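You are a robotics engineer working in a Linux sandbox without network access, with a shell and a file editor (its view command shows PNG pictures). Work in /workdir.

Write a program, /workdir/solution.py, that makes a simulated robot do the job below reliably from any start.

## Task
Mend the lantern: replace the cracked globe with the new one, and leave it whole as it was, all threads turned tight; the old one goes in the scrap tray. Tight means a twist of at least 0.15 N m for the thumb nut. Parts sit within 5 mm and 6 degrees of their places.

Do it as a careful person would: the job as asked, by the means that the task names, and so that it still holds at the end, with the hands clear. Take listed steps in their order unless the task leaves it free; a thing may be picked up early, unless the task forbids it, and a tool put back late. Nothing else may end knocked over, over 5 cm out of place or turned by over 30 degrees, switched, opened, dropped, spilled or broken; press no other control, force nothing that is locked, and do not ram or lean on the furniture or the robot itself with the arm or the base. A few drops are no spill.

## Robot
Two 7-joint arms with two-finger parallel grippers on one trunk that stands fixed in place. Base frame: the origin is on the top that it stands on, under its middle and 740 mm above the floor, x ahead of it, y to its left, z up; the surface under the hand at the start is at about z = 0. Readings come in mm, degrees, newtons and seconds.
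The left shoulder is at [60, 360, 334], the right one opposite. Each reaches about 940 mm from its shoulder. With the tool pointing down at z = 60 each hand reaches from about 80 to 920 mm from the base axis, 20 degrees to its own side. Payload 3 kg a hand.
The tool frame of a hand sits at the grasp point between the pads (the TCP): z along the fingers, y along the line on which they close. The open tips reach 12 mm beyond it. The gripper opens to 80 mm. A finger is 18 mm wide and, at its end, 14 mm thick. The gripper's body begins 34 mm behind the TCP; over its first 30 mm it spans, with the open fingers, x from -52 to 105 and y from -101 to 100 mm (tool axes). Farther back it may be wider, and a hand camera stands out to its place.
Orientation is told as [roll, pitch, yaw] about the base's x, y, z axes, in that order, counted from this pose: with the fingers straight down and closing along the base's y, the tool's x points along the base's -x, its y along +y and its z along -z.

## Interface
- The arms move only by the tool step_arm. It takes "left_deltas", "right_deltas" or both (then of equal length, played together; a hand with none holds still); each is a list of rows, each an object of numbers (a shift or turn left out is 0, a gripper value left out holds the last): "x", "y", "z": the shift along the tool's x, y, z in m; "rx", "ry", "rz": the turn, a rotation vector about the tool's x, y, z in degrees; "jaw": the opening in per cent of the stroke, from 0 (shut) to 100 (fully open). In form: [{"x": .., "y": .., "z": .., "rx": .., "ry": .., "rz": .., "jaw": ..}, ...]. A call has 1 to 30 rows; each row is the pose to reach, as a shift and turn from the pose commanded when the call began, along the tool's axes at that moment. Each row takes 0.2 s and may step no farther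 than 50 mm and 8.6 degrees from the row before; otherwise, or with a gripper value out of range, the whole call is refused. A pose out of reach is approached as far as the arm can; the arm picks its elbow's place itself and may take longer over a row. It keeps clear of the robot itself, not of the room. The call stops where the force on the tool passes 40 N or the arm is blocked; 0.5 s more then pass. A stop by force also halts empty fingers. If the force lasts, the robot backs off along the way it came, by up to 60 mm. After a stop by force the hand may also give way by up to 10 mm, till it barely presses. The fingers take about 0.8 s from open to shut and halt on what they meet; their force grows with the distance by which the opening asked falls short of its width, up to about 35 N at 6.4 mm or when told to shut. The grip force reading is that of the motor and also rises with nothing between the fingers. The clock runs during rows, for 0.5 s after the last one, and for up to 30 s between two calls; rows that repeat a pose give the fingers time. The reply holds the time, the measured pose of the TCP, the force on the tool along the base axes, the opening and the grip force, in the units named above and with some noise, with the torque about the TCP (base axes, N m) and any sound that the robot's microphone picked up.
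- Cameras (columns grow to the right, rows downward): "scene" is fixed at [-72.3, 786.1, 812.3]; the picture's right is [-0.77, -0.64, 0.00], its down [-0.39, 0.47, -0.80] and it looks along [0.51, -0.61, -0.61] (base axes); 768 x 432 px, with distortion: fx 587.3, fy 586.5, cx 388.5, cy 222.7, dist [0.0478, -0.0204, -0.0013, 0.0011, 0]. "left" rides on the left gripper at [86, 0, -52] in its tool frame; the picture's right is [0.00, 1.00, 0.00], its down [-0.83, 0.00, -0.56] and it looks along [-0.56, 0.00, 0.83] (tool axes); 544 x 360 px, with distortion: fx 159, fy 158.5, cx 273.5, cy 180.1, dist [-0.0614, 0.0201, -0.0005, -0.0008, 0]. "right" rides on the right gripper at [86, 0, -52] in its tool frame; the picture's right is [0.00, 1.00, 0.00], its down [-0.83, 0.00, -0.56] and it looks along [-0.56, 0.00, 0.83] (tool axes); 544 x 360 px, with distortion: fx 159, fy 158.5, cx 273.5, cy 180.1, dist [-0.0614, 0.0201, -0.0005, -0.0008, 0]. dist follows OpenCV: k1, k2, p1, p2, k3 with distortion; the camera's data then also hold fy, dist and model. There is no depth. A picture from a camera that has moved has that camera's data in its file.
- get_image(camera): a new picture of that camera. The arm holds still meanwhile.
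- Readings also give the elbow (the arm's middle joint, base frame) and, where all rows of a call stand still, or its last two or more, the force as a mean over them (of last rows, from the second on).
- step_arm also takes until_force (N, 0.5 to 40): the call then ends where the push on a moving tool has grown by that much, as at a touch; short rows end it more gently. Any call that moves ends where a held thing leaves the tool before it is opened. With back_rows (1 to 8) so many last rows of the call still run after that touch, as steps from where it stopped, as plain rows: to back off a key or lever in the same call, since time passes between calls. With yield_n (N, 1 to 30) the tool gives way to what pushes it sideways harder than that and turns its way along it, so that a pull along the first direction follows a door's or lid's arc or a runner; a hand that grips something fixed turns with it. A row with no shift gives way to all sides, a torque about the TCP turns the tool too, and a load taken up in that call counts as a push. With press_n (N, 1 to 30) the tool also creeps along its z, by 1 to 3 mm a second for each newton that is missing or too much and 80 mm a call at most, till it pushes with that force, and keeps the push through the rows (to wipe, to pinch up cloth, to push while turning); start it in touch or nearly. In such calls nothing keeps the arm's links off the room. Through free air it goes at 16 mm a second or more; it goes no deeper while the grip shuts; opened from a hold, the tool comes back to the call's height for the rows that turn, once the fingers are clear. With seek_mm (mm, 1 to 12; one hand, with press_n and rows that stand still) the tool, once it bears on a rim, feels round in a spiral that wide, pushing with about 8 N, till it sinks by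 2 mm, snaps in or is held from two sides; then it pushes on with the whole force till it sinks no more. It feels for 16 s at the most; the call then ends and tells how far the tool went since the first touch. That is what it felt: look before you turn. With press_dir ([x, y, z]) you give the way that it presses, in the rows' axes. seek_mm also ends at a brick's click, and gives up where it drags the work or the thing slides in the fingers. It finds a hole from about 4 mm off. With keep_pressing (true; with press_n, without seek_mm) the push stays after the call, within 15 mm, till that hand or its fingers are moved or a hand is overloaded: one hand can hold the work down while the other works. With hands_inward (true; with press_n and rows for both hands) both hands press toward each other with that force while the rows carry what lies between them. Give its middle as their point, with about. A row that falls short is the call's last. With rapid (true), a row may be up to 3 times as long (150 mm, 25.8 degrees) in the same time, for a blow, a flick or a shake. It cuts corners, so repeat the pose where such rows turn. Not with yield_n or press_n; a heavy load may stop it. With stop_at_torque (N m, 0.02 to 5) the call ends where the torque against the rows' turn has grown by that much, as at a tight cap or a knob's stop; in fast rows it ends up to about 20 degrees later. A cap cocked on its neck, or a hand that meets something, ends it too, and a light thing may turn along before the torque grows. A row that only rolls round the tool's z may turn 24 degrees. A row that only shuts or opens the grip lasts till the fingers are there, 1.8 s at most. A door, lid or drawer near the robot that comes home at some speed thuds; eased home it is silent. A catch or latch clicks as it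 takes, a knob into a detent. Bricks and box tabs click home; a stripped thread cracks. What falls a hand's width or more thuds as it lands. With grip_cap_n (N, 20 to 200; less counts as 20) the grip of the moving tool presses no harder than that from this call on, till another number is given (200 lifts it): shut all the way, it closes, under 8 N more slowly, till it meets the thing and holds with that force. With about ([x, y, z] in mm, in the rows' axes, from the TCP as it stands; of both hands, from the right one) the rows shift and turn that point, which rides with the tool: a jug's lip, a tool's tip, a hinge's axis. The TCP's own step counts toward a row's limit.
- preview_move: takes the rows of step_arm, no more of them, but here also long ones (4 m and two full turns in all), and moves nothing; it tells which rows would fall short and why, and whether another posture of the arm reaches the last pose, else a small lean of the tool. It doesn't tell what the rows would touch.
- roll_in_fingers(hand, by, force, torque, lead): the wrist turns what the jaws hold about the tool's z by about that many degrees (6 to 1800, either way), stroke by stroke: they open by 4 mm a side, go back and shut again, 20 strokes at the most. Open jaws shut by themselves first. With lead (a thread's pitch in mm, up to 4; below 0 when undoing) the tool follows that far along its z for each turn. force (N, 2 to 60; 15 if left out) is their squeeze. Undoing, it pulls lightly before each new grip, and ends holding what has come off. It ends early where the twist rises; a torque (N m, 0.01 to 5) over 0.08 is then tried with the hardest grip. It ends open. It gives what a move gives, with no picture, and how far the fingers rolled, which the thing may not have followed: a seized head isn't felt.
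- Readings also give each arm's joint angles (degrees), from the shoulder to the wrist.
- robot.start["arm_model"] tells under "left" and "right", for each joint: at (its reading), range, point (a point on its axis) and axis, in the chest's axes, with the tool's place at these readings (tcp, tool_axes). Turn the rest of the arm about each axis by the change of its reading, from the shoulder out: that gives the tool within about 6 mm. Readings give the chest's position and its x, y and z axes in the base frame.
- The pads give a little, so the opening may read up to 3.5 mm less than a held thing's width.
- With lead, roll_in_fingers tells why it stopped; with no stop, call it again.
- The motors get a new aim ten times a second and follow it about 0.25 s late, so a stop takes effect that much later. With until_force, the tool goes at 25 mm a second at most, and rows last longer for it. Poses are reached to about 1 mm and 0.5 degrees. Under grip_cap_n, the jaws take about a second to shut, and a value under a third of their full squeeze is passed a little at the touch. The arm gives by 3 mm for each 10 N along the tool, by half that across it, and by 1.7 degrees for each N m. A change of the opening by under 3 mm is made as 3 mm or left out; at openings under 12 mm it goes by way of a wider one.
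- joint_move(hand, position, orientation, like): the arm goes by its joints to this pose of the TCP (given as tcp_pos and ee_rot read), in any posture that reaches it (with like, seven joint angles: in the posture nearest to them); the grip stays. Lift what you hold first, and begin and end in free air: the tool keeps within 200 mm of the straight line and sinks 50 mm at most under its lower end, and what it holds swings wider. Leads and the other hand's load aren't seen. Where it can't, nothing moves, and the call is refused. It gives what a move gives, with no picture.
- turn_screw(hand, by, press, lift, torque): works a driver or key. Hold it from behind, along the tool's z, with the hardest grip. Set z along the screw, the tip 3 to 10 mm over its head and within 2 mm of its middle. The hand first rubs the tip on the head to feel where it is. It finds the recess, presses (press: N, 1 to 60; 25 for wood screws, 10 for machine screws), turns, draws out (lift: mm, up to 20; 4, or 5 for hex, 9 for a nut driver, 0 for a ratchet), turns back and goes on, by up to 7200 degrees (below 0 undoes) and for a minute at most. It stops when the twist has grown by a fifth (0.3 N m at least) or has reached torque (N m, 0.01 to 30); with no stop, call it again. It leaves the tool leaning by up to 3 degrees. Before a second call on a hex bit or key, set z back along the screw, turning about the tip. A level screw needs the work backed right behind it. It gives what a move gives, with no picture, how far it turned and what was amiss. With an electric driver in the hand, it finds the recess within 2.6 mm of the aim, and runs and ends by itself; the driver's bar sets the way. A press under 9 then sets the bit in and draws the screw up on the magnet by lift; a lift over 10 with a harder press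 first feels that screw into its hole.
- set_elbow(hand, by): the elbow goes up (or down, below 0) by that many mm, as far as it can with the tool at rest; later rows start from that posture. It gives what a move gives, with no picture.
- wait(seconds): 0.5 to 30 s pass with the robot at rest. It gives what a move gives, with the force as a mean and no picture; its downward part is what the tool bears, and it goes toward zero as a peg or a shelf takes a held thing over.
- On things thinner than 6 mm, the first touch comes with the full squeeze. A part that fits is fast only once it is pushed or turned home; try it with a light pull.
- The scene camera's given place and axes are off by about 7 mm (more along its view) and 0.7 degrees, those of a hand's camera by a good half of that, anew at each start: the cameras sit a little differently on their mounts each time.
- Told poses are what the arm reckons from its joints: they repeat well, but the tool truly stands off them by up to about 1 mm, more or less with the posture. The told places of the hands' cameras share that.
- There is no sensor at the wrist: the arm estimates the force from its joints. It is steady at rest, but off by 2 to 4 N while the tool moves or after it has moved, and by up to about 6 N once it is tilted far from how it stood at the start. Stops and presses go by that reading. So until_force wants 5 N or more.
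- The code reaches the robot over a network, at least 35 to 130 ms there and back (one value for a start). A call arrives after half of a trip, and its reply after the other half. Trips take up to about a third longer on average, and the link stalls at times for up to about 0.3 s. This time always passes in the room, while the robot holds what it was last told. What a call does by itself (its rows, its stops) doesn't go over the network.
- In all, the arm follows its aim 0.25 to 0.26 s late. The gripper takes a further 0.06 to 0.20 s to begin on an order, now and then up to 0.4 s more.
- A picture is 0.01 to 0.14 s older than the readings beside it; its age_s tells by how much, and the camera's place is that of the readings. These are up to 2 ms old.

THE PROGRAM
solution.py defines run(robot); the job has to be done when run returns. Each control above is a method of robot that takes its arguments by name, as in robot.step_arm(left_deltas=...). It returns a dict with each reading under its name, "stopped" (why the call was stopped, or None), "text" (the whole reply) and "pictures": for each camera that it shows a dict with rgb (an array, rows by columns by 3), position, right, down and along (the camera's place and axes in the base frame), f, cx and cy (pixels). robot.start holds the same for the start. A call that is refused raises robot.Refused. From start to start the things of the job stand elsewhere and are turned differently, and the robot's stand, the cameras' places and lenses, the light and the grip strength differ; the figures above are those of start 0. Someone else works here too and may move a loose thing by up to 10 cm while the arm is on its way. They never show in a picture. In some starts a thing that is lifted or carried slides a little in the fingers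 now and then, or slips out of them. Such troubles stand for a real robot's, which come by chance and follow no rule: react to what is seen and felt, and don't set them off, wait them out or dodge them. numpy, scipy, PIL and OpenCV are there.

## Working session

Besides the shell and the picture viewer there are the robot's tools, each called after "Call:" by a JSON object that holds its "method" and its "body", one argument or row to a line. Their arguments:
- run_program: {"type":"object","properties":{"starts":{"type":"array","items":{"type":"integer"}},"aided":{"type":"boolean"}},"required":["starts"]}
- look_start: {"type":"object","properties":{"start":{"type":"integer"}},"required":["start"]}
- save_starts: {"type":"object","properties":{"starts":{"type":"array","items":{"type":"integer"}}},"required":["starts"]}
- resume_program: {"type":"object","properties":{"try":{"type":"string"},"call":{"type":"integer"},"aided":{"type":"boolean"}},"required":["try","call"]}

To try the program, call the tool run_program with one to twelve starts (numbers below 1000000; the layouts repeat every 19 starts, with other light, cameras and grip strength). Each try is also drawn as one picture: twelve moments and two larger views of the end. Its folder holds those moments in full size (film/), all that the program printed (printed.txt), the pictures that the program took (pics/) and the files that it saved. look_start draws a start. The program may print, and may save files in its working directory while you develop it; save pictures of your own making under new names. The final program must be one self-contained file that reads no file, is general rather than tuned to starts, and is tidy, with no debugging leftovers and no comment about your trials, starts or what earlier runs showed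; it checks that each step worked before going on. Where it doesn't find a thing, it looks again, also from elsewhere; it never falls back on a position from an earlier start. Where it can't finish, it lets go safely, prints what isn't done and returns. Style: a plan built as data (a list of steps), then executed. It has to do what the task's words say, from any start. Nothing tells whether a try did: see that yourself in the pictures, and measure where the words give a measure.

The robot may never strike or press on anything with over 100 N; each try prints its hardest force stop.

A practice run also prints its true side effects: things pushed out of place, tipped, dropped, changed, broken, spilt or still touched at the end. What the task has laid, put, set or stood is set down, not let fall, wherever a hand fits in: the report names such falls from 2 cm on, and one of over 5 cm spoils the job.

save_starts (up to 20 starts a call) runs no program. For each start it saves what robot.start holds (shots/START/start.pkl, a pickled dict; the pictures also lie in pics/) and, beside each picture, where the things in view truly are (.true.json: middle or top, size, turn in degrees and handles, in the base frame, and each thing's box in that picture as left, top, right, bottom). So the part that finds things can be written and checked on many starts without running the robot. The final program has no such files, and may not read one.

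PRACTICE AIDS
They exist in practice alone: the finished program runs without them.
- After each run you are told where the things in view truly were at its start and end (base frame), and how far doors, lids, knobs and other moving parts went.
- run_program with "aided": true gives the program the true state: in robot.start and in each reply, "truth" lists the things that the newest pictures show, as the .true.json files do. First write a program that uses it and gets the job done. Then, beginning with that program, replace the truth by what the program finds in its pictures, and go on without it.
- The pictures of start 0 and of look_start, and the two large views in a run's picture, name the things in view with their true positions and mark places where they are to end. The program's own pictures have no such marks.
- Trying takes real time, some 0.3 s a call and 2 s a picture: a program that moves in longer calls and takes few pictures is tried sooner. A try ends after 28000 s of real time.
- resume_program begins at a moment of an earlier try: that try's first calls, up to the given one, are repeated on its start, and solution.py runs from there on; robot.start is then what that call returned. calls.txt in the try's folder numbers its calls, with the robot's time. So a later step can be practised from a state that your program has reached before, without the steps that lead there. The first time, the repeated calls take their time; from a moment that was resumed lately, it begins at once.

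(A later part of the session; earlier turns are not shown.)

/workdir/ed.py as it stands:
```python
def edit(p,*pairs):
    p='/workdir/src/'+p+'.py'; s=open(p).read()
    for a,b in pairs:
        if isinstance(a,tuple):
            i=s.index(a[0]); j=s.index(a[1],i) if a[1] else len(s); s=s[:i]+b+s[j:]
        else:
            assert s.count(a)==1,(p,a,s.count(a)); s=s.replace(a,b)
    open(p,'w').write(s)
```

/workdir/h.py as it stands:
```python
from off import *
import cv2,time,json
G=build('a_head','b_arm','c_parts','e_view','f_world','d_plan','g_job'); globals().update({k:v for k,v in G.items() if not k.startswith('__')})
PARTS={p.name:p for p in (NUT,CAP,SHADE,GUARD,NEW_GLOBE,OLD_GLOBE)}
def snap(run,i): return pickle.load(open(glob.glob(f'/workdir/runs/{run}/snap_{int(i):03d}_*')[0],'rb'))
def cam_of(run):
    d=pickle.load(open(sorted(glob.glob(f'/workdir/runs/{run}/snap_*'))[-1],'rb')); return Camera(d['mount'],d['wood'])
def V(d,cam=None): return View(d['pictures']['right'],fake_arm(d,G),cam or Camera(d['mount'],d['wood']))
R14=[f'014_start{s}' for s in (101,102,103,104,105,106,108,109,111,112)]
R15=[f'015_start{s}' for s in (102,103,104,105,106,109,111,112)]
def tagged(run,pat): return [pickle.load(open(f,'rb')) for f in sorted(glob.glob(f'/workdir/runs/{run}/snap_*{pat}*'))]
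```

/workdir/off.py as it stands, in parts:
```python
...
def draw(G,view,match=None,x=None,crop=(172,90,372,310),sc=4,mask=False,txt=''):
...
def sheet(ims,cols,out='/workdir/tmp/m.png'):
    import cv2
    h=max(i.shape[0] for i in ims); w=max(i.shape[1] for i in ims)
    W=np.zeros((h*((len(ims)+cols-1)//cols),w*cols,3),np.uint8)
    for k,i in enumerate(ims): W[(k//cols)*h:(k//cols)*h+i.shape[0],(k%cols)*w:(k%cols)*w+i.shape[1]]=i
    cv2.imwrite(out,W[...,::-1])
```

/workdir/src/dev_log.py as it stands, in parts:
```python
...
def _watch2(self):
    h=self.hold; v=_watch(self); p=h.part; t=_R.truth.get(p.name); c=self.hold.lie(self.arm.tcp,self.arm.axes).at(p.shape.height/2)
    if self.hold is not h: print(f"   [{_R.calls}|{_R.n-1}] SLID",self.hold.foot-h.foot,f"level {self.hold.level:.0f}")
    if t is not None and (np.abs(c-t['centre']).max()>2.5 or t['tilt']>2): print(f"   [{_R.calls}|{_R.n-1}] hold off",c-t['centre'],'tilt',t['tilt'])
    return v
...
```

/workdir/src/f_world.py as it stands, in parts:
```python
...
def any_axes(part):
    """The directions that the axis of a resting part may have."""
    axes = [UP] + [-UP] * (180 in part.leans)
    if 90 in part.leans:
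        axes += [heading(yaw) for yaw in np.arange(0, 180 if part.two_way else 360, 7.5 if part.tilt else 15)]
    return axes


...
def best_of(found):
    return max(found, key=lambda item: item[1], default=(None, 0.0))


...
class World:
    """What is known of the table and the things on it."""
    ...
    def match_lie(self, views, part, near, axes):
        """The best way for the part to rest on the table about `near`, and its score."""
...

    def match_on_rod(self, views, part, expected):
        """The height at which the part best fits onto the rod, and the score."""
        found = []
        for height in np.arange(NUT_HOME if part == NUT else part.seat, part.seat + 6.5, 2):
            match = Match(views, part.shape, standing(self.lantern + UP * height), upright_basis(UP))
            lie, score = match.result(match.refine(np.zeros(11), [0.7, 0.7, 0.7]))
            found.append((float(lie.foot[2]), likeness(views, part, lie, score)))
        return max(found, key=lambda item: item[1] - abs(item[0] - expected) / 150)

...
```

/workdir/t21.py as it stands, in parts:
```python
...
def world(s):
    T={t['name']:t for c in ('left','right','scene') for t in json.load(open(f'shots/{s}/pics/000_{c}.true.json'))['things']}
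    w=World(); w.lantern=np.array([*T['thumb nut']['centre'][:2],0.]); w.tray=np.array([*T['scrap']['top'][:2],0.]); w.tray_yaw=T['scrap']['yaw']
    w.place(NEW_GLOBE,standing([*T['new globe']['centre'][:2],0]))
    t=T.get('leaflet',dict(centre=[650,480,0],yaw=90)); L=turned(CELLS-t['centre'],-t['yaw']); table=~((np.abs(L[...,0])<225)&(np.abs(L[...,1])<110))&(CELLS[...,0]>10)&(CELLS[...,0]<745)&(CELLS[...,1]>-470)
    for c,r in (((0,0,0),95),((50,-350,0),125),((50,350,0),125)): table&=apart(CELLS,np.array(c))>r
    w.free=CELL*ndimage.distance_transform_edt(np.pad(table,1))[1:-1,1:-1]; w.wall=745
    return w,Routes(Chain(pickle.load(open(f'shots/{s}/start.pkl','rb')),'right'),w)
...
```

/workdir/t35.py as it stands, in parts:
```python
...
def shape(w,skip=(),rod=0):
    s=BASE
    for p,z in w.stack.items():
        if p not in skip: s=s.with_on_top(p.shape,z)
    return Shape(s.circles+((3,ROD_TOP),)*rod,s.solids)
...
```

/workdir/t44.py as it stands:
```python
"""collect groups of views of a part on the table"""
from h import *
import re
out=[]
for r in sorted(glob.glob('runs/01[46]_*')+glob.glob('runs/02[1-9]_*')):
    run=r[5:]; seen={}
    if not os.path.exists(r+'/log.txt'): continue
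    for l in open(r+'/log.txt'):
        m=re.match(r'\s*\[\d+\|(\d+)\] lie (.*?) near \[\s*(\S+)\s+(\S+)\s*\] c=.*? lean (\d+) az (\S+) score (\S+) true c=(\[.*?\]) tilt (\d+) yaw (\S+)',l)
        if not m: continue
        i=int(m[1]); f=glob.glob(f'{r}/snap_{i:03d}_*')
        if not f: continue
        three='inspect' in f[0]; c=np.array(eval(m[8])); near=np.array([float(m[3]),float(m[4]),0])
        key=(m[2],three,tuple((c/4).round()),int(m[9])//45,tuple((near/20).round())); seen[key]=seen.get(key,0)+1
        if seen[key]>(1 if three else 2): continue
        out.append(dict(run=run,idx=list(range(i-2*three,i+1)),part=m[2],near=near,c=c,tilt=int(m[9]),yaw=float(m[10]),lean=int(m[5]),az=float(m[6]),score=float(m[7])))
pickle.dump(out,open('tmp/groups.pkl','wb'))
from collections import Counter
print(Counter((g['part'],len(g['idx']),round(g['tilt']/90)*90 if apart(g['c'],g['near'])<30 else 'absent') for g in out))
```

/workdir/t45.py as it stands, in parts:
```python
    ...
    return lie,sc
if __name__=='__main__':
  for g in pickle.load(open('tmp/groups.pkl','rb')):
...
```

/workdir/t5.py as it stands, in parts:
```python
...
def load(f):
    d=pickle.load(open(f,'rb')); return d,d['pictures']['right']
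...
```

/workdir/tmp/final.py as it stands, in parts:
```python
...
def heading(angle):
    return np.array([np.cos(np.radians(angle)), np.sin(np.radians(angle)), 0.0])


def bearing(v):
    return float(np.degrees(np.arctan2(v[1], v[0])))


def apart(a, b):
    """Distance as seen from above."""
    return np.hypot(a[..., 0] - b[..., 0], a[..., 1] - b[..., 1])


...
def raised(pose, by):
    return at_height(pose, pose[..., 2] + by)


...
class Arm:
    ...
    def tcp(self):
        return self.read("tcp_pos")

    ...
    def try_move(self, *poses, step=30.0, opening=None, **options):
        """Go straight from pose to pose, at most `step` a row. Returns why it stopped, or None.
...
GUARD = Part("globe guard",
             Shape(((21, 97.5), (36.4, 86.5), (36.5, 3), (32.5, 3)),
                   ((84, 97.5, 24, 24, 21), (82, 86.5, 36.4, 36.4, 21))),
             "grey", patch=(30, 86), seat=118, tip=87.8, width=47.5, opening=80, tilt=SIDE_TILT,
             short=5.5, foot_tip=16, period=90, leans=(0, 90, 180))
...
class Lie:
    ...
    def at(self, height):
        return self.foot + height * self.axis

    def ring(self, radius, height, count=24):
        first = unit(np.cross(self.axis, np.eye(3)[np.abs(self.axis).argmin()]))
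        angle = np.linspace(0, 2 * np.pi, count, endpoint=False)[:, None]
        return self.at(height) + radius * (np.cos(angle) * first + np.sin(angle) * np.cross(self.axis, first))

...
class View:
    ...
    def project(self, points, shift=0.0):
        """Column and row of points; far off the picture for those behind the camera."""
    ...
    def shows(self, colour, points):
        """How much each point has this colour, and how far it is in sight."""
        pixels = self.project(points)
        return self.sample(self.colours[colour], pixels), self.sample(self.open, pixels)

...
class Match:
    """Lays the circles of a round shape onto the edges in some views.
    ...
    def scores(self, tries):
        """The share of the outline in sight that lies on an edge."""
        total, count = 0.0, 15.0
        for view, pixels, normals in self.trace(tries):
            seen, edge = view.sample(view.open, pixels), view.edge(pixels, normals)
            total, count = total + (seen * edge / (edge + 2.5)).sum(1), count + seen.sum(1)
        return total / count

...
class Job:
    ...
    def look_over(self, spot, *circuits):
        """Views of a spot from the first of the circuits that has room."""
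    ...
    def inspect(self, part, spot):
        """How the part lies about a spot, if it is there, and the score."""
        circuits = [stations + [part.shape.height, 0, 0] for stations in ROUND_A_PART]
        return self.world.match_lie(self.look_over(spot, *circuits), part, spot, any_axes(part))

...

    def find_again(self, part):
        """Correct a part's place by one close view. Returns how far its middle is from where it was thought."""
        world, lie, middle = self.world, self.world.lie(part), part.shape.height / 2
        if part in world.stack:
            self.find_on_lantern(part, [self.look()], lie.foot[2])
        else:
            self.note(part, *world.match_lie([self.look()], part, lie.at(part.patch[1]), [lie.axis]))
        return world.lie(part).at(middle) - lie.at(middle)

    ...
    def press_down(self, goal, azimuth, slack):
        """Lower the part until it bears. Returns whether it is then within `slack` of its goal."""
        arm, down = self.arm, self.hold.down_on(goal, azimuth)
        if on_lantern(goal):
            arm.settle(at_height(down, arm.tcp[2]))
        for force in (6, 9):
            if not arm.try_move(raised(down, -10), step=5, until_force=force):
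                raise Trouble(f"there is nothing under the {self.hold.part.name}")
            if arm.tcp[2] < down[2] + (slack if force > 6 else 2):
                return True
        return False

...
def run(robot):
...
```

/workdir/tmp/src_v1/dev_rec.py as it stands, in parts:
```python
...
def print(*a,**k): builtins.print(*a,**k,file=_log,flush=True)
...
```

```bash
cd /workdir; for s in 201 202 204 205 206 207; do echo == $s; grep -E '^[a-zA-Z]|trouble|carry|hold off|left the tool|passed its limit|cannot tumble' runs/022_start$s/log.txt | sed -E -e 's/ F=.*(left the tool|passed its limit).*/ \1/' -e 's/ F=.*stopped in row.*/ STOP/' -e 's/carry to \[[^]]*\] //' -e 's/^ +//' -e 's/\[[0-9|]+\] //' -e 's/hold off/off/' -e 's/ +/ /g' | grep -vE '^(move the|find the|clock)' | tr '\n' ';' | cut -c1-2600; echo; done
```

```text
== 201
unscrew the thumb nut and set it aside;room 0.99 az 85->-5 tilt -0->0 level 0;t=257.4 step_arm p=[555.6, 5.5, 212.9] left the tool;trouble: it slipped out of the fingers;room 1.00 az -60->-60 tilt 0->0 level 0;TUMBLE thumb nut;room 1.00 az 165->345 tilt 50->-29 level 50;off [-0.1 -0.1 -0.6] tilt 79;room 1.00 az -12->-42 tilt 50->-29 level 140;t=397.3 step_arm p=[590.7, -37.5, 63.3] left the tool;trouble: it slipped out of the fingers;RESCUE;room 1.00 az -21->-51 tilt -28->52 level 62;off [ 0.3 -1.5 2.4] tilt 9;room 1.00 az 30->60 tilt 0->0 level 0;t=526.5 step_arm p=[319.1, 124.3, 53.1] left the tool;trouble: it slipped out of the fingers;room 1.00 az -30->-30 tilt 0->0 level 0;lift off the vent cap;room 1.00 az -45->-75 tilt -0->0 level 0;TUMBLE vent cap;room 1.00 az 165->345 tilt 50->-29 level 50;t=654.3 step_arm p=[418.6, -29.6, 69.2] left the tool;trouble: it slipped out of the fingers;RESCUE;room 1.00 az -45->-45 tilt 0->0 level 0;lift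 off the shade;room 1.00 az -45->-75 tilt -0->0 level 0;lift off the globe guard;room 1.00 az 120->90 tilt 65->65 level 65;off [-0.1 -2.9 -0.3] tilt 0;TUMBLE globe guard;room 1.00 az 105->165 tilt 65->-22 level 65;off [ 0.5 -0.2 2. ] tilt 87;trouble: something is in the way under the globe guard;room 1.00 az 165->105 tilt -22->65 level 65;RESCUE;room 1.00 az 105->105 tilt 65->65 level 65;mended;

== 202
unscrew the thumb nut and set it aside;room 1.00 az 115->25 tilt 0->0 level 0;TUMBLE thumb nut;room 0.31 az 165->375 tilt 50->-29 level 50;off [-0.9 -0.2 0.6] tilt 79;cannot tumble;RESCUE;room 1.00 az -165->-165 tilt 10->10 level -80;off [2.2 0.7 0.3] tilt 90;room 0.97 az 15->-195 tilt -28->52 level 62;off [-0.2 0.1 1.4] tilt 10;trouble: the thumb nut is not in sight;room 0.44 az -150->-120 tilt -0->0 level 0;lift off the vent cap;room 1.00 az -15->-45 tilt -0->0 level 0;TUMBLE vent cap;room 0.96 az 135->315 tilt 50->-29 level 50;off [-0.4 1. 1. ] tilt 79;RESCUE;room 1.00 az 136->106 tilt -28->54 level 62;off [ 0.7 -1.1 1. ] tilt 172;room 1.00 az -45->-45 tilt 0->0 level 0;off [ 0.9 -1.2 0.1] tilt 180;lift off the shade;room 1.00 az -75->-105 tilt 0->0 level 0;off [ 289.6 -203.4 -169.3] tilt 0;lift off the globe guard;room 1.00 az 135->105 tilt 65->65 level 65;off [ 292.5 -333.1 -78.9] tilt 0;TUMBLE globe guard;room 1.00 az -45->-75 tilt 65->-22 level 65;off [ 293.1 -466.6 -88.1] tilt 0;cannot tumble;RESCUE;trouble: the fingers did not close on the globe guard;room 1.00 az -75->-75 tilt -28->62 level 62;off [ 279.4 -419.1 -78.4] tilt 0;room 1.00 az -60->-60 tilt 65->65 level 65;off [ 290. -334.9 -78.1] tilt 0;mended;

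== 204
unscrew the thumb nut and set it aside;room 1.00 az 106->46 tilt -0->0 level 0;t=255.6 step_arm p=[469.3, 82.9, 234.9] left the tool;trouble: it slipped out of the fingers;room 1.00 az -60->-0 tilt 0->0 level 0;TUMBLE thumb nut;room 0.60 az 165->195 tilt 50->-29 level 50;t=349.0 step_arm p=[462.0, 108.6, 177.6] left the tool;trouble: it slipped out of the fingers;RESCUE;room 1.00 az 135->315 tilt 50->-31 level -130;t=429.5 step_arm p=[471.1, 158.7, 95.7] left the tool;trouble: it slipped out of the fingers;room 1.00 az 165->315 tilt 50->-31 level -130;off [-0. 0. -0.5] tilt 99;room 0.91 az 135->135 tilt -29->52 level 62;off [-0.2 -0.5 0.3] tilt 9;room 1.00 az -75->-15 tilt 0->0 level 0;t=610.0 step_arm p=[459.8, 110.0, 14.4] passed its limit;lift off the vent cap;room 1.00 az -30->-60 tilt 0->0 level 0;TUMBLE vent cap;room 1.00 az 150->330 tilt 50->-29 level 50;off [0.2 0.3 0.1] tilt 79;RESCUE;room 0.90 az 151->121 tilt -10->57 level 80;off [ 1. -0.6 0.6] tilt 157;room 1.00 az -60->-60 tilt 0->0 level 0;t=768.9 step_arm p=[527.8, 73.0, 53.9] left the tool;trouble: it slipped out of the fingers;room 1.00 az -60->-60 tilt -0->0 level 0;off [-0.1 0.8 0.5] tilt 180;lift off the shade;room 0.82 az -30->-60 tilt -0->0 level 0;off [ 17.7 -183.6 -168.3] tilt 0;lift off the globe guard;room 1.00 az 165->105 tilt 65->65 level 65;off [ 349.4 -268.5 -78.7] tilt 0;TUMBLE globe guard;room 1.00 az -75->-75 tilt 65->-22 level 65;off [ 352.3 -180.3 -87.1] tilt 0;trouble: the globe guard is not in sight;RESCUE;room 1.00 az -75->-15 tilt -28->62 level 62;off [ 338.5 -133.9 -77.4] tilt 0;room 1.00 az 105->105 tilt 65->65 level 65;off [ 348.3 -269.5 -77.9] tilt 0;mended;

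== 205
unscrew the thumb nut and set it aside;room 1.00 az 116->56 tilt 1->0 level 0;TUMBLE thumb nut;room 0.81 az 135->135 tilt 50->-29 level 50;off [0.9 0.2 1.7] tilt 79;cannot tumble;RESCUE;room 1.00 az 138->108 tilt -28->52 level 62;off [ 0.2 1.1 -1.4] tilt 10;trouble: the thumb nut is not in sight;room 1.00 az -30->-30 tilt 0->0 level 0;lift off the vent cap;room 1.00 az -15->-45 tilt 0->0 level 0;TUMBLE vent cap;room 1.00 az 135->315 tilt 50->-29 level 50;off [ 0.4 -0.2 0.8] tilt 79;RESCUE;room 1.00 az -44->-74 tilt 40->-34 level -50;off [-0. -0.3 0.6] tilt 164;room 1.00 az -60->-60 tilt 0->0 level 0;off [ 0.4 -0.7 0.6] tilt 179;lift off the shade;room 1.00 az -15->-75 tilt -0->0 level 0;lift off the globe guard;room 1.00 az 165->195 tilt 65->65 level 65;TUMBLE globe guard;room 0.11 az -165->-45 tilt 65->-22 level 65;off [0.3 0.1 0.9] tilt 87;cannot tumble;RESCUE;trouble: the fingers did not close on the globe guard;room 1.00 az -45->-75 tilt -10->79 level 80;room 1.00 az -75->-15 tilt 65->65 level 65;mended;

== 206
unscrew the thumb nut and set it aside;room 1.00 az 56->-34 tilt 1->0 level 0;TUMBLE thumb nut;room 1.00 az 120->270 tilt 50->-29 level 50;off [-0.2 0.6 1.4] tilt 79;cannot tumble;RESCUE;room 1.00 az -93->-243 tilt -28->52 level 62;off [-0.2 -0.1 0.5] tilt 10;room 0.88 az -105->15 tilt 0->0 level 0;lift off the vent cap;room 0.86 az -45->-75 tilt -0->0 level 0;TUMBLE vent cap;room 1.00 az 150->270 tilt 50->-29 level 50;off [-0.1 -0. -0.6] tilt 79;RESCUE;room 1.00 az -90->-90 tilt 30->-35 level -60;off [-0.4 -1. -0.2] tilt 155;room 0.86 az -75->-45 tilt -0->0 level 0;off [ 0.1 -0.7 0.2] tilt 180;lift off the shade;room 1.00 az -45->-75 tilt 0->0 level 0;off [ 51.9 -231.9 -168.2] tilt 0;lift off the globe guard;room 1.00 az 135->165 tilt 65->65 level 65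;off [ -23.2 -342. -78.9] tilt 0;TUMBLE globe guard;room 0.51 az -165->-225 tilt 65->-22 level 65;off [ 82.4 -312.1 -88.2] tilt 0;cannot tumble;RESCUE;trouble: the globe guard is not in sight;room 1.00 az 133->163 tilt -28->62 level 62;off [ -43.9 -327.6 -78.5] tilt 0;room 1.00 az -150->-150 tilt 65->65 level 65;off [ -23.8 -342.5 -77.4] tilt 0;mended;

== 207
unscrew the thumb nut and set it aside;room 1.00 az 75->15 tilt -0->0 level 0;TUMBLE thumb nut;room 1.00 az 165->285 tilt 50->-29 level 50;off [ 2.3 -0.2 0.6] tilt 76;cannot tumble;RESCUE;room 1.00 az 108->288 tilt 50->-32 level -40;off [ 0.8 -0.5 0.2] tilt 8;room 1.00 az -75->-45 tilt -0->0 level 0;lift off the vent cap;room 1.00 az 15->-15 tilt -0->0 level 0;TUMBLE vent cap;room 1.00 az 165->285 tilt 50->-29 level 50;off [0.7 0.8 1.5] tilt 79;RESCUE;room 1.00 az -73->-73 tilt 30->-35 level -60;off [ 1.3 -1.8 0.6] tilt 155;room 1.00 az -60->-60 tilt 0->0 level 0;off [ 0.7 0.1 -1.1] tilt 180;lift off the shade;room 0.95 az -15->-45 tilt 0->0 level 0;lift off the globe guard;trouble: the globe guard has moved;room 1.00 az 135->105 tilt 65->65 level 65;off [0.4 0.3 8. ] tilt 3;TUMBLE globe guard;room 1.00 az 120->270 tilt 65->-22 level 65;off [-0.2 0.3 0.9] tilt 87;trouble: the globe guard is not in sight;RESCUE;room 1.00 az -91->-31 tilt -28->62 level 62;room 1.00 az 120->120 tilt 65->65 level 65;off [ 2.2 -2.6 -0.3] tilt 0;mended;
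```

```bash
cd /workdir && for s in 202 205; do grep -B4 -A3 -E 'trouble: the thumb nut is not|did not close' runs/022_start$s/log.txt | cut -c1-170; done; for s in 204 206 207; do grep -B3 -A3 'guard is not in sight' runs/022_start$s/log.txt | grep -v 'stops so far' | cut -c1-170; done; grep -B2 -A2 'passed its limit' runs/022_start204/log.txt | cut -c1-330
```

```text
   [156|47] lie thumb nut near [410. 135.] c=[410.8 135.3   7. ] lean 0 az 0 score 0.62 true c=[409.0, 135.0, 7.0] tilt 0 yaw -99.0
   [156] reach [410.8 135.3  14.5 195.    0. ] room 1.00 q [26. 10. 32. 98. -5. 74. 43.]
   [161|49] lie thumb nut near [410.8 135.3] c=[410.8 135.3   7. ] lean 0 az 0 score 0.53 true c=[409.0, 135.0, 7.0] tilt 0 yaw -99.0
   [163|50] lie thumb nut near [410.8 135.3] c=[426.8 160.5   7. ] lean 0 az 0 score -0.00 true c=[445.0, 187.0, 7.0] tilt 0 yaw -97.0
  trouble: the thumb nut is not in sight
   spots thumb nut [[465.0, 210.0]] true c=[461.0, 211.0, 7.0] tilt 0 yaw -97.0
   [182|58] lie thumb nut near [465. 210.] c=[462.7 211.6   7. ] lean 0 az 0 score 0.62 true c=[461.0, 211.0, 7.0] tilt 0 yaw -97.0
   [185] reach [462.7 211.6  14.5 210.    0. ] room 0.37 q [54. 28.  1. 70. -0. 82. 25.]
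--
RESCUE
   [372] reach [ 495.5 -189.5   37.3  284.9   50. ] room 1.00 q [ 47.  -2.  -1. 116. -42.  96. -53.]
   [376|112] lie globe guard near [ 499.8 -205.7] c=[ 509.7 -241.1   36.5] lean 90 az 105 score 0.43 true c=[220.0, 215.0, 167.0] tilt 0 yaw -124.0
   [378|113] lie globe guard near [ 499.9 -205.2] c=[ 509.5 -241.3   36.5] lean 90 az 105 score 0.40 true c=[220.0, 215.0, 167.0] tilt 0 yaw -124.0
  trouble: the fingers did not close on the globe guard
   spots globe guard [[515.0, -280.0], [500.0, -220.0], [385.0, -55.0], [630.0, 270.0], [580.0, -560.0]] true c=[220.0, 215.0, 167.0] tilt 0 yaw -124.0
   [404|121] lie globe guard near [ 515. -280.] c=[ 511.4 -248.8   36.5] lean 90 az -75 score 0.50 true c=[220.0, 215.0, 167.0] tilt 0 yaw -124.0
   [407] reach [ 525.4 -299.6   42.   -74.6  -28. ] room 1.00 q [  -7.   -9.    1.  120.   26.   82. -119.]
   [105|31] lie thumb nut near [570.   0.] c=[571.3  -1.2   7. ] lean 0 az 0 score 0.66 true c=[570.0, -2.0, 7.0] tilt 0 yaw -137.0
   [105] reach [571.3  -1.2  14.5 330.    0. ] room 1.00 q [  33.   12.    2.   93.   -0.   75. -115.]
   [110|33] lie thumb nut near [571.3  -1.2] c=[571.1  -1.2   7. ] lean 0 az 0 score 0.59 true c=[570.0, -2.0, 7.0] tilt 0 yaw -137.0
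   [112|34] lie thumb nut near [571.1  -1.2] c=[553.  -22.8   7. ] lean 0 az 0 score 0.02 true c=[503.0, -28.0, 7.0] tilt 0 yaw -136.0
  trouble: the thumb nut is not in sight
   spots thumb nut [[505.0, -30.0]] true c=[503.0, -28.0, 7.0] tilt 0 yaw -136.0
   [131|42] lie thumb nut near [505. -30.] c=[503.9 -27.4   7.1] lean 0 az 0 score 0.65 true c=[503.0, -28.0, 7.0] tilt 0 yaw -136.0
   [134] reach [503.9 -27.4  14.6 330.    0. ] room 1.00 q [  35.   -1.    2.  110.    0.   71. -113.]
--
RESCUE
   [317] reach [ 546.7 -317.1   42.   134.9  -10. ] room 1.00 q [  4. -17.   5. 129.  -8.  63.  56.]
   [321|96] lie globe guard near [ 555.7 -326.1] c=[ 581.6 -351.4   36.5] lean 90 az 135 score 0.44 true c=[588.0, -360.0, 36.0] tilt 91 yaw 48.0
   [323|97] lie globe guard near [ 555.2 -325.2] c=[ 581.  -351.1   36.5] lean 90 az 135 score 0.43 true c=[588.0, -360.0, 36.0] tilt 91 yaw 48.0
  trouble: the fingers did not close on the globe guard
   spots globe guard [[615.0, -380.0], [560.0, -340.0], [390.0, -20.0], [475.0, -20.0], [500.0, -105.0]] true c=[588.0, -360.0, 36.0] tilt 91 yaw 48.0
   [349|105] lie globe guard near [ 615. -380.] c=[ 591.4 -361.6   36.5] lean 90 az -44 score 0.50 true c=[588.0, -360.0, 36.0] tilt 91 yaw 48.0
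   [352] reach [ 627.2 -396.5   42.   -44.2  -10. ] room 1.00 q [ -11.    8.    5.   97.    5.   83. -143.]
   [437|130] lie globe guard near [625.2  33.7] c=[638.8  -9.8  36.5] lean 90 az 106 score 0.33 true c=[286.0, 169.0, 167.0] tilt 0 yaw -89.0
   [439|131] lie globe guard near [628.6  26. ] c=[641.2  -9.7  36.5] lean 90 az 105 score 0.25 true c=[286.0, 169.0, 167.0] tilt 0 yaw -89.0
  trouble: the globe guard is not in sight
RESCUE
   [291] reach [ 601.5 -354.8   42.   -61.4  -10. ] room 1.00 q [  -6.    1.    3.  107.    9.   78. -124.]
   [295|84] lie globe guard near [ 595.4 -343.6] c=[ 559.6 -327.8   36.5] lean 90 az -61 score 0.30 true c=[493.0, 17.0, 167.0] tilt 0 yaw -173.0
  trouble: the globe guard is not in sight
   spots globe guard [[530.0, -295.0], [780.0, 255.0], [715.0, -525.0], [490.0, -250.0], [485.0, -190.0]] true c=[493.0, 17.0, 167.0] tilt 0 yaw -173.0
   [314|92] lie globe guard near [ 530. -295.] c=[ 547.4 -326.9   36.5] lean 90 az 133 score 0.49 true c=[493.0, 17.0, 167.0] tilt 0 yaw -173.0
   [317] reach [ 511.5 -288.3   42.   133.   -28. ] room 0.52 q [-32. -41.  46. 142.   7.  53.  54.]
   [308|90] lie globe guard near [550. -65.] c=[ 557.1 -102.6   36.5] lean 90 az 89 score 0.47 true c=[555.0, -113.0, 36.0] tilt 90 yaw 0.0
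   [308] reach [ 556.3 -150.    36.5   88.9   65. ] room 1.00 q [ 42.  -9. -42. 129.  63.  74.  62.]
   [313|92] lie globe guard near [557.8 -65.4] c=[ 559.2 -106.5   36.5] lean 90 az 86 score 0.26 true c=[555.0, -113.0, 36.0] tilt 90 yaw 0.0
  trouble: the globe guard is not in sight
   spots globe guard [[555.0, -145.0], [715.0, 415.0], [685.0, 465.0], [555.0, -80.0], [685.0, 365.0]] true c=[555.0, -113.0, 36.0] tilt 90 yaw 0.0
   [332|100] lie globe guard near [ 555. -145.] c=[ 557.1 -110.    36.5] lean 90 az -91 score 0.49 true c=[555.0, -113.0, 36.0] tilt 90 yaw 0.0
RESCUE
   [222|69] lie thumb nut near [499.1 108.6] c=[498.7 109.    7. ] lean 0 az 0 score 0.58 true c=[500.0, 109.0, 7.0] tilt 0 yaw 10.0
   [228] carry to [460. 110.   0.] room 1.00 az -75->-15 tilt 0->0 level 0
      [231] t=610.0 step_arm p=[459.8, 110.0, 14.4] F=[0.2, 0.0, 2.3] M=[-0.24, -0.02, 0.23] w=23.8 ['stops so far: 1, the hardest at 40 N', 'stopped in row 11 (right hand): the force on the tool passed its limit at 40 N (the readings are from after the stop); the command']
   [231] down [460. 110.   0.] True high -0.1 F [0.2 0.  2.3]
      [232] t=611.0 step_arm p=[459.8, 110.0, 14.3] F=[0.1, 0.6, 2.1] M=[-0.23, 0.05, 0.27] w=45.8 ['stops so far: 1, the hardest at 40 N']
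```

```bash
cd /workdir && python3 t44.py >/dev/null && cat > t50.py <<'EOF'
from h import *
def crop(run,i,c,half=48,sc=3.2,txt=''):
    d=snap(run,i); v=V(d); p=v.project(np.array(c)).round().astype(int)
    im=np.pad(d['pictures']['right']['rgb'],((99,99),(99,99),(0,0)))[p[1]+99-half:p[1]+99+half,p[0]+99-half:p[0]+99+half]
    im=cv2.resize(im,None,fx=sc,fy=sc,interpolation=cv2.INTER_CUBIC); cv2.putText(im,f"{run[-3:]} {i} {txt}",(3,14),0,0.45,(255,0,255),1); return im
if __name__=='__main__':
  Gs=[g for g in pickle.load(open('tmp/groups.pkl','rb')) if g['part']=='vent cap' and g['run'][:3]=='022' and apart(g['c'],g['near'])<30]
  ims=[]
  for s in ('202','205','206','207'):
    R=[g for g in Gs if g['run'].endswith(s)]
    pick=lambda t,n:[g for g in R if abs(g['tilt']-t)<5 and len(g['idx'])==n]
    up=pick(0,1); 
    for g in ([x for x in up if 'find_again' in glob.glob(f"runs/{x['run']}/snap_{x['idx'][0]:03d}_*")[0]] or up)[-1:]+pick(180,1)[1:2]: ims.append(crop(g['run'],g['idx'][0],g['c'],txt=g['tilt']))
    g=pick(90,3)[0]; ims+=[crop(g['run'],i,g['c'],txt=90) for i in g['idx']]
  sheet(ims,5)
EOF
python3 t50.py
```

```text
(no output)
```

View /workdir/tmp/m.png

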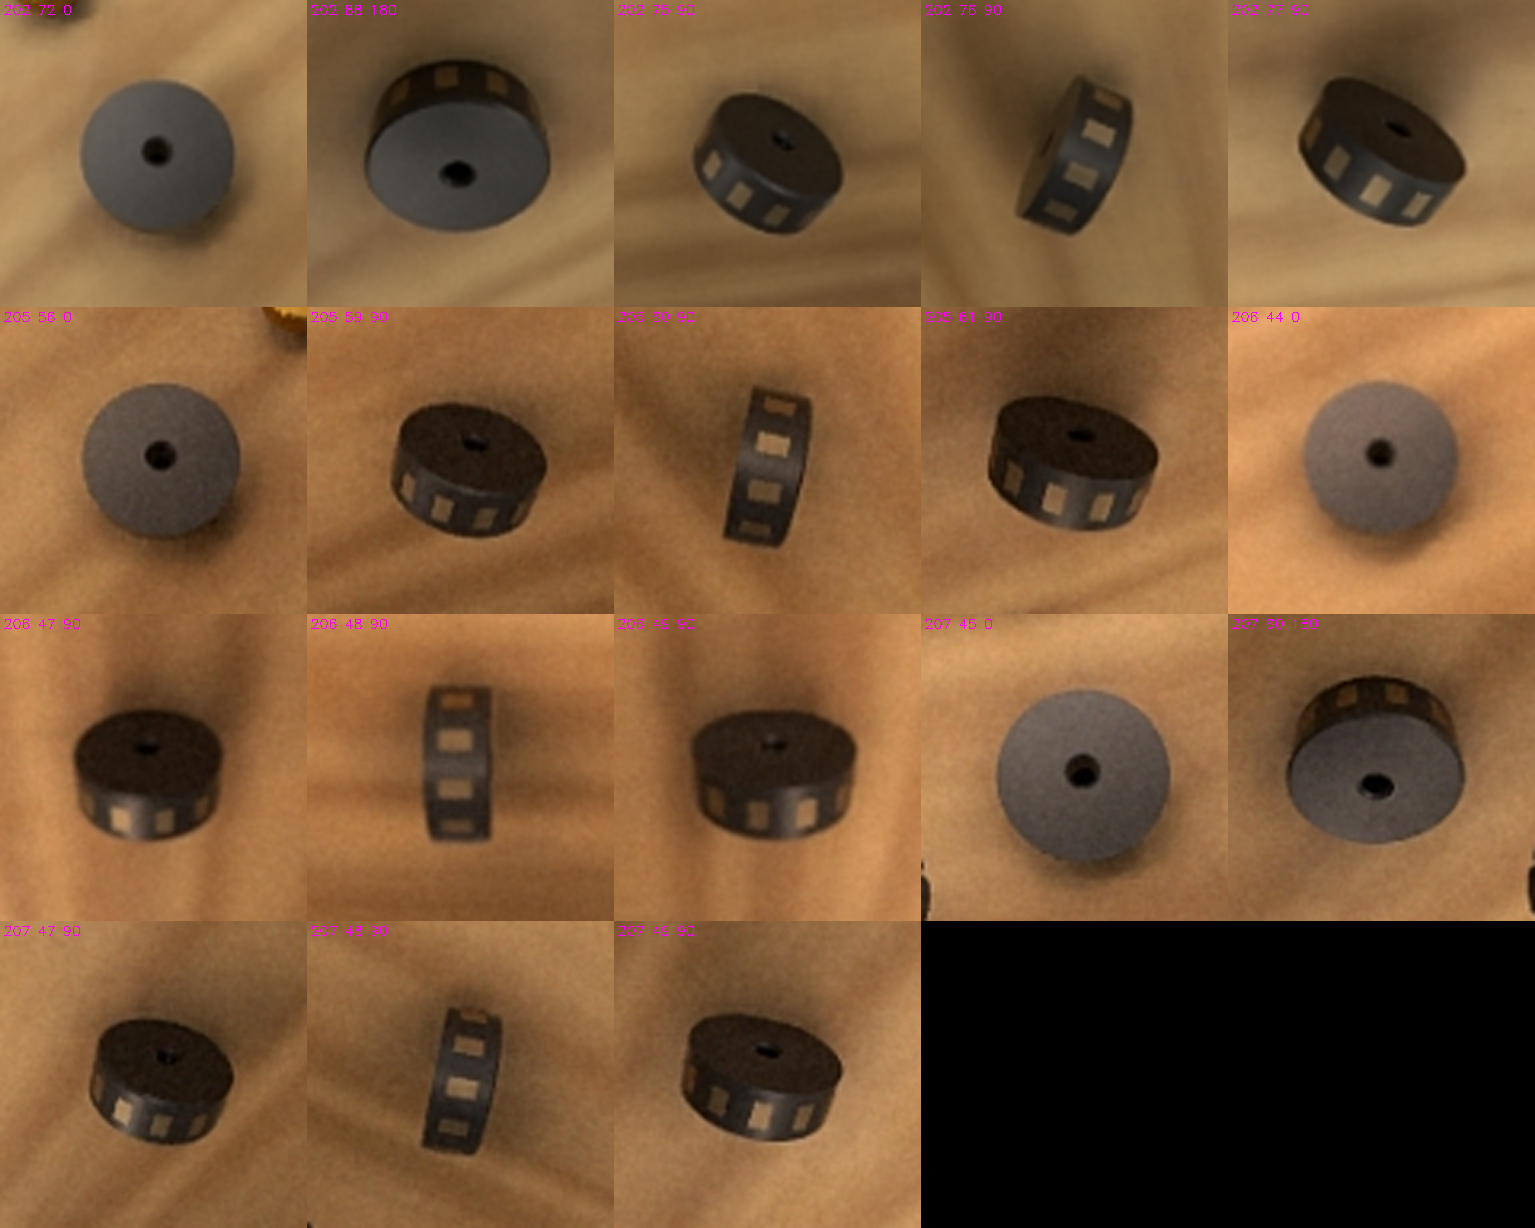

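```bash
cd /workdir && cat > tmp/e.py <<'EOF'
import sys; sys.path.insert(0,'/workdir')
from ed import edit
edit('f_world',
 ("""    def match_on_rod(self""",'''    def match_any_lie(self, views, part, near):
        """The same for a part that may lie any way. One on its side is also tried end for end."""
        found = [self.match_lie(views, part, near, any_axes(part))]
        lie = found[0][0]
        if lie.on_side:
            found.append(self.match_lie(views, part, lie.at(part.shape.height - part.patch[1]), [-lie.axis]))
        return best_of(found)

    def match_on_rod(self'''))
edit('g_job',
 ("self.world.match_lie(self.look_over(spot, *circuits), part, spot, any_axes(part))","self.world.match_any_lie(self.look_over(spot, *circuits), part, spot)"),
 ("""            if not arm.try_move(raised(down, -10), step=5, until_force=force):
""","""            caught = arm.tcp[2] > down[2] + 7 and arm.try_move(raised(down, 5), step=5, until_force=force)
            if not (caught or arm.try_move(raised(down, -10), step=2, until_force=force)):
"""),
 ('"""Lower the part until it bears. Returns whether it is then within `slack` of its goal."""','"""Lower the part, slowly at the end, until it bears. Returns whether it is within `slack` of its goal."""'))
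EOF
python3 tmp/e.py && cat > t51.py <<'EOF'
from h import *
import re
w=World(); w.tray=np.array([-999.,0,0]); w.tray_yaw=0
for r in sorted(glob.glob('runs/022_*')+glob.glob('runs/014_start104')+glob.glob('runs/016_start[58]')):
    run=r[5:]; n=0
    for l in open(r+'/log.txt'):
        m=re.match(r'\s*\[\d+\|(\d+)\] lie globe guard near \[\s*(\S+)\s+(\S+)\s*\] c=(.*?) lean 90 az (\S+) score (\S+) true (.*)',l)
        if not m or 'inspect' not in glob.glob(f'{r}/snap_{int(m[1]):03d}_*')[0] or float(m[6])<0.25: continue
        n+=1
        if n>3: break
        i=int(m[1]); views=[V(snap(run,k)) for k in (i-2,i-1,i)]; near=np.array([float(m[2]),float(m[3]),0])
        a=w.match_lie(views,GUARD,near,any_axes(GUARD)); b=w.match_lie(views,GUARD,a[0].at(97.5-86),[-a[0].axis])
        print(run,i,*[f'{x.at(48.75)[:2].round()} az {bearing(x.axis):.0f} {s:.2f} |' for x,s in (a,b)],m[7],flush=True)
EOF
timeout 570 python3 t51.py
```

```text
016_start5 106 [ 274. -147.] az -101 0.41 | [ 275. -139.] az 79 0.51 | c=[273.0, -151.0, 37.0] tilt 90 yaw -11.0
016_start5 109 [ 275. -138.] az 79 0.41 | [ 273. -146.] az -101 0.31 | c=[273.0, -151.0, 37.0] tilt 90 yaw -11.0
016_start5 112 [476. -64.] az 167 0.32 | [475. -52.] az -12 0.09 | c=[273.0, -151.0, 37.0] tilt 90 yaw -11.0
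016_start8 107 [  60. -154.] az 125 0.48 | [  65. -160.] az -56 0.42 | c=[59.0, -152.0, 37.0] tilt 90 yaw -145.0
022_start202 109 [ 509. -242.] az 105 0.47 | [ 511. -249.] az -75 0.47 | c=[220.0, 215.0, 167.0] tilt 0 yaw -124.0
022_start202 121 [ 511. -249.] az -75 0.50 | [ 509. -241.] az 105 0.41 | c=[220.0, 215.0, 167.0] tilt 0 yaw -124.0
022_start204 128 [635.  -2.] az 105 0.42 | [637. -10.] az -75 0.40 | c=[286.0, 169.0, 167.0] tilt 0 yaw -89.0
022_start204 139 [638. -13.] az -75 0.47 | [635.  -2.] az 105 0.39 | c=[286.0, 169.0, 167.0] tilt 0 yaw -89.0
022_start205 93 [ 582. -353.] az 135 0.42 | [ 588. -357.] az -44 0.50 | c=[588.0, -360.0, 36.0] tilt 91 yaw 48.0
022_start205 105 [ 591. -362.] az -44 0.50 | [ 582. -352.] az 135 0.42 | c=[588.0, -360.0, 36.0] tilt 91 yaw 48.0
022_start206 81 [ 578. -311.] az -61 0.33 | [ 552. -320.] az 123 0.41 | c=[493.0, 17.0, 167.0] tilt 0 yaw -173.0
022_start206 92 [ 547. -327.] az 133 0.49 | [ 553. -332.] az -47 0.40 | c=[493.0, 17.0, 167.0] tilt 0 yaw -173.0
022_start207 90 [ 557. -103.] az 89 0.47 | [ 557. -110.] az -91 0.34 | c=[555.0, -113.0, 36.0] tilt 90 yaw 0.0
022_start207 100 [ 557. -110.] az -91 0.49 | [ 557. -102.] az 89 0.40 | c=[555.0, -113.0, 36.0] tilt 90 yaw 0.0
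```

```bash
cd /workdir && cat > t52.py <<'EOF'
from h import *
import re
w=World(); w.tray=np.array([-999.,0,0]); w.tray_yaw=0
CASES=[('016_start5',106,(273,-151),-101),('016_start8',107,(59,-152),125),('022_start202',109,(511,-249),-75),('022_start202',121,(511,-249),-75),('022_start204',128,(638,-13),-75),('022_start204',139,(638,-13),-75),('022_start205',93,(588,-360),-44),('022_start205',105,(588,-360),-44),('022_start206',81,(547,-327),133),('022_start206',92,(547,-327),133),('022_start207',90,(556,-112),-91),('022_start207',100,(556,-112),-91)]
if __name__=='__main__':
  ims=[]
  for run,i,c,az in CASES:
    views=[V(snap(run,k)) for k in (i-2,i-1,i)]; c=np.array([*c,0.]); ax=heading(az); out=[]
    for a,near in ((ax,c+ax*37),(-ax,c-ax*46)):
        lie,s=w.match_lie(views,GUARD,near,[a]); e=Match(views,GUARD.shape,lie).scores(np.zeros((1,11)))[0]
        def sh(*ring):
            share,seen=np.hstack([v.shows('grey',lie.ring(*ring)) for v in views]); return (share*seen).sum()/(seen.sum()+1)
        out.append(f'{s:.2f} e{e:.2f} patch {sh(30,86):.2f} collar {sh(22.5,93):.2f} {sh(22.5,96):.2f}')
        if a is ax and (run[-3:],i) in (('207',90),('rt5',106),('204',128)):
            for v in views:
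                m=Match([v],GUARD.shape,lie); ims.append(draw(G,v,m,np.zeros(11),crop=(192,130,352,290),sc=3,txt=f'{run} {i}'))
    print(run,i,*out,sep=' | ')
  sheet(ims,3)
EOF
python3 t52.py
```

```text
016_start5 | 106 | 0.41 e0.50 patch 0.22 collar 0.84 0.78 | 0.52 e0.52 patch 0.47 collar 0.46 0.38
016_start8 | 107 | 0.48 e0.48 patch 0.36 collar 0.71 0.71 | 0.43 e0.43 patch 0.51 collar 0.24 0.23
022_start202 | 109 | 0.49 e0.52 patch 0.27 collar 0.61 0.64 | 0.47 e0.47 patch 0.61 collar 0.29 0.17
022_start202 | 121 | 0.50 e0.50 patch 0.40 collar 0.65 0.66 | 0.41 e0.41 patch 0.49 collar 0.18 0.23
022_start204 | 128 | 0.42 e0.52 patch 0.21 collar 0.62 0.67 | 0.42 e0.43 patch 0.64 collar 0.24 0.08
022_start204 | 139 | 0.47 e0.47 patch 0.51 collar 0.70 0.61 | 0.39 e0.39 patch 0.49 collar 0.30 0.32
022_start205 | 93 | 0.50 e0.54 patch 0.26 collar 0.45 0.47 | 0.42 e0.42 patch 0.47 collar 0.24 0.24
022_start205 | 105 | 0.51 e0.51 patch 0.58 collar 0.64 0.41 | 0.43 e0.44 patch 0.67 collar 0.27 0.26
022_start206 | 81 | 0.39 e0.54 patch 0.18 collar 0.65 0.66 | 0.51 e0.51 patch 0.46 collar 0.31 0.25
022_start206 | 92 | 0.49 e0.49 patch 0.45 collar 0.68 0.70 | 0.41 e0.41 patch 0.42 collar 0.16 0.20
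022_start207 | 90 | 0.34 e0.54 patch 0.13 collar 0.59 0.58 | 0.47 e0.47 patch 0.46 collar 0.36 0.27
022_start207 | 100 | 0.48 e0.48 patch 0.38 collar 0.60 0.64 | 0.41 e0.41 patch 0.35 collar 0.18 0.16
```

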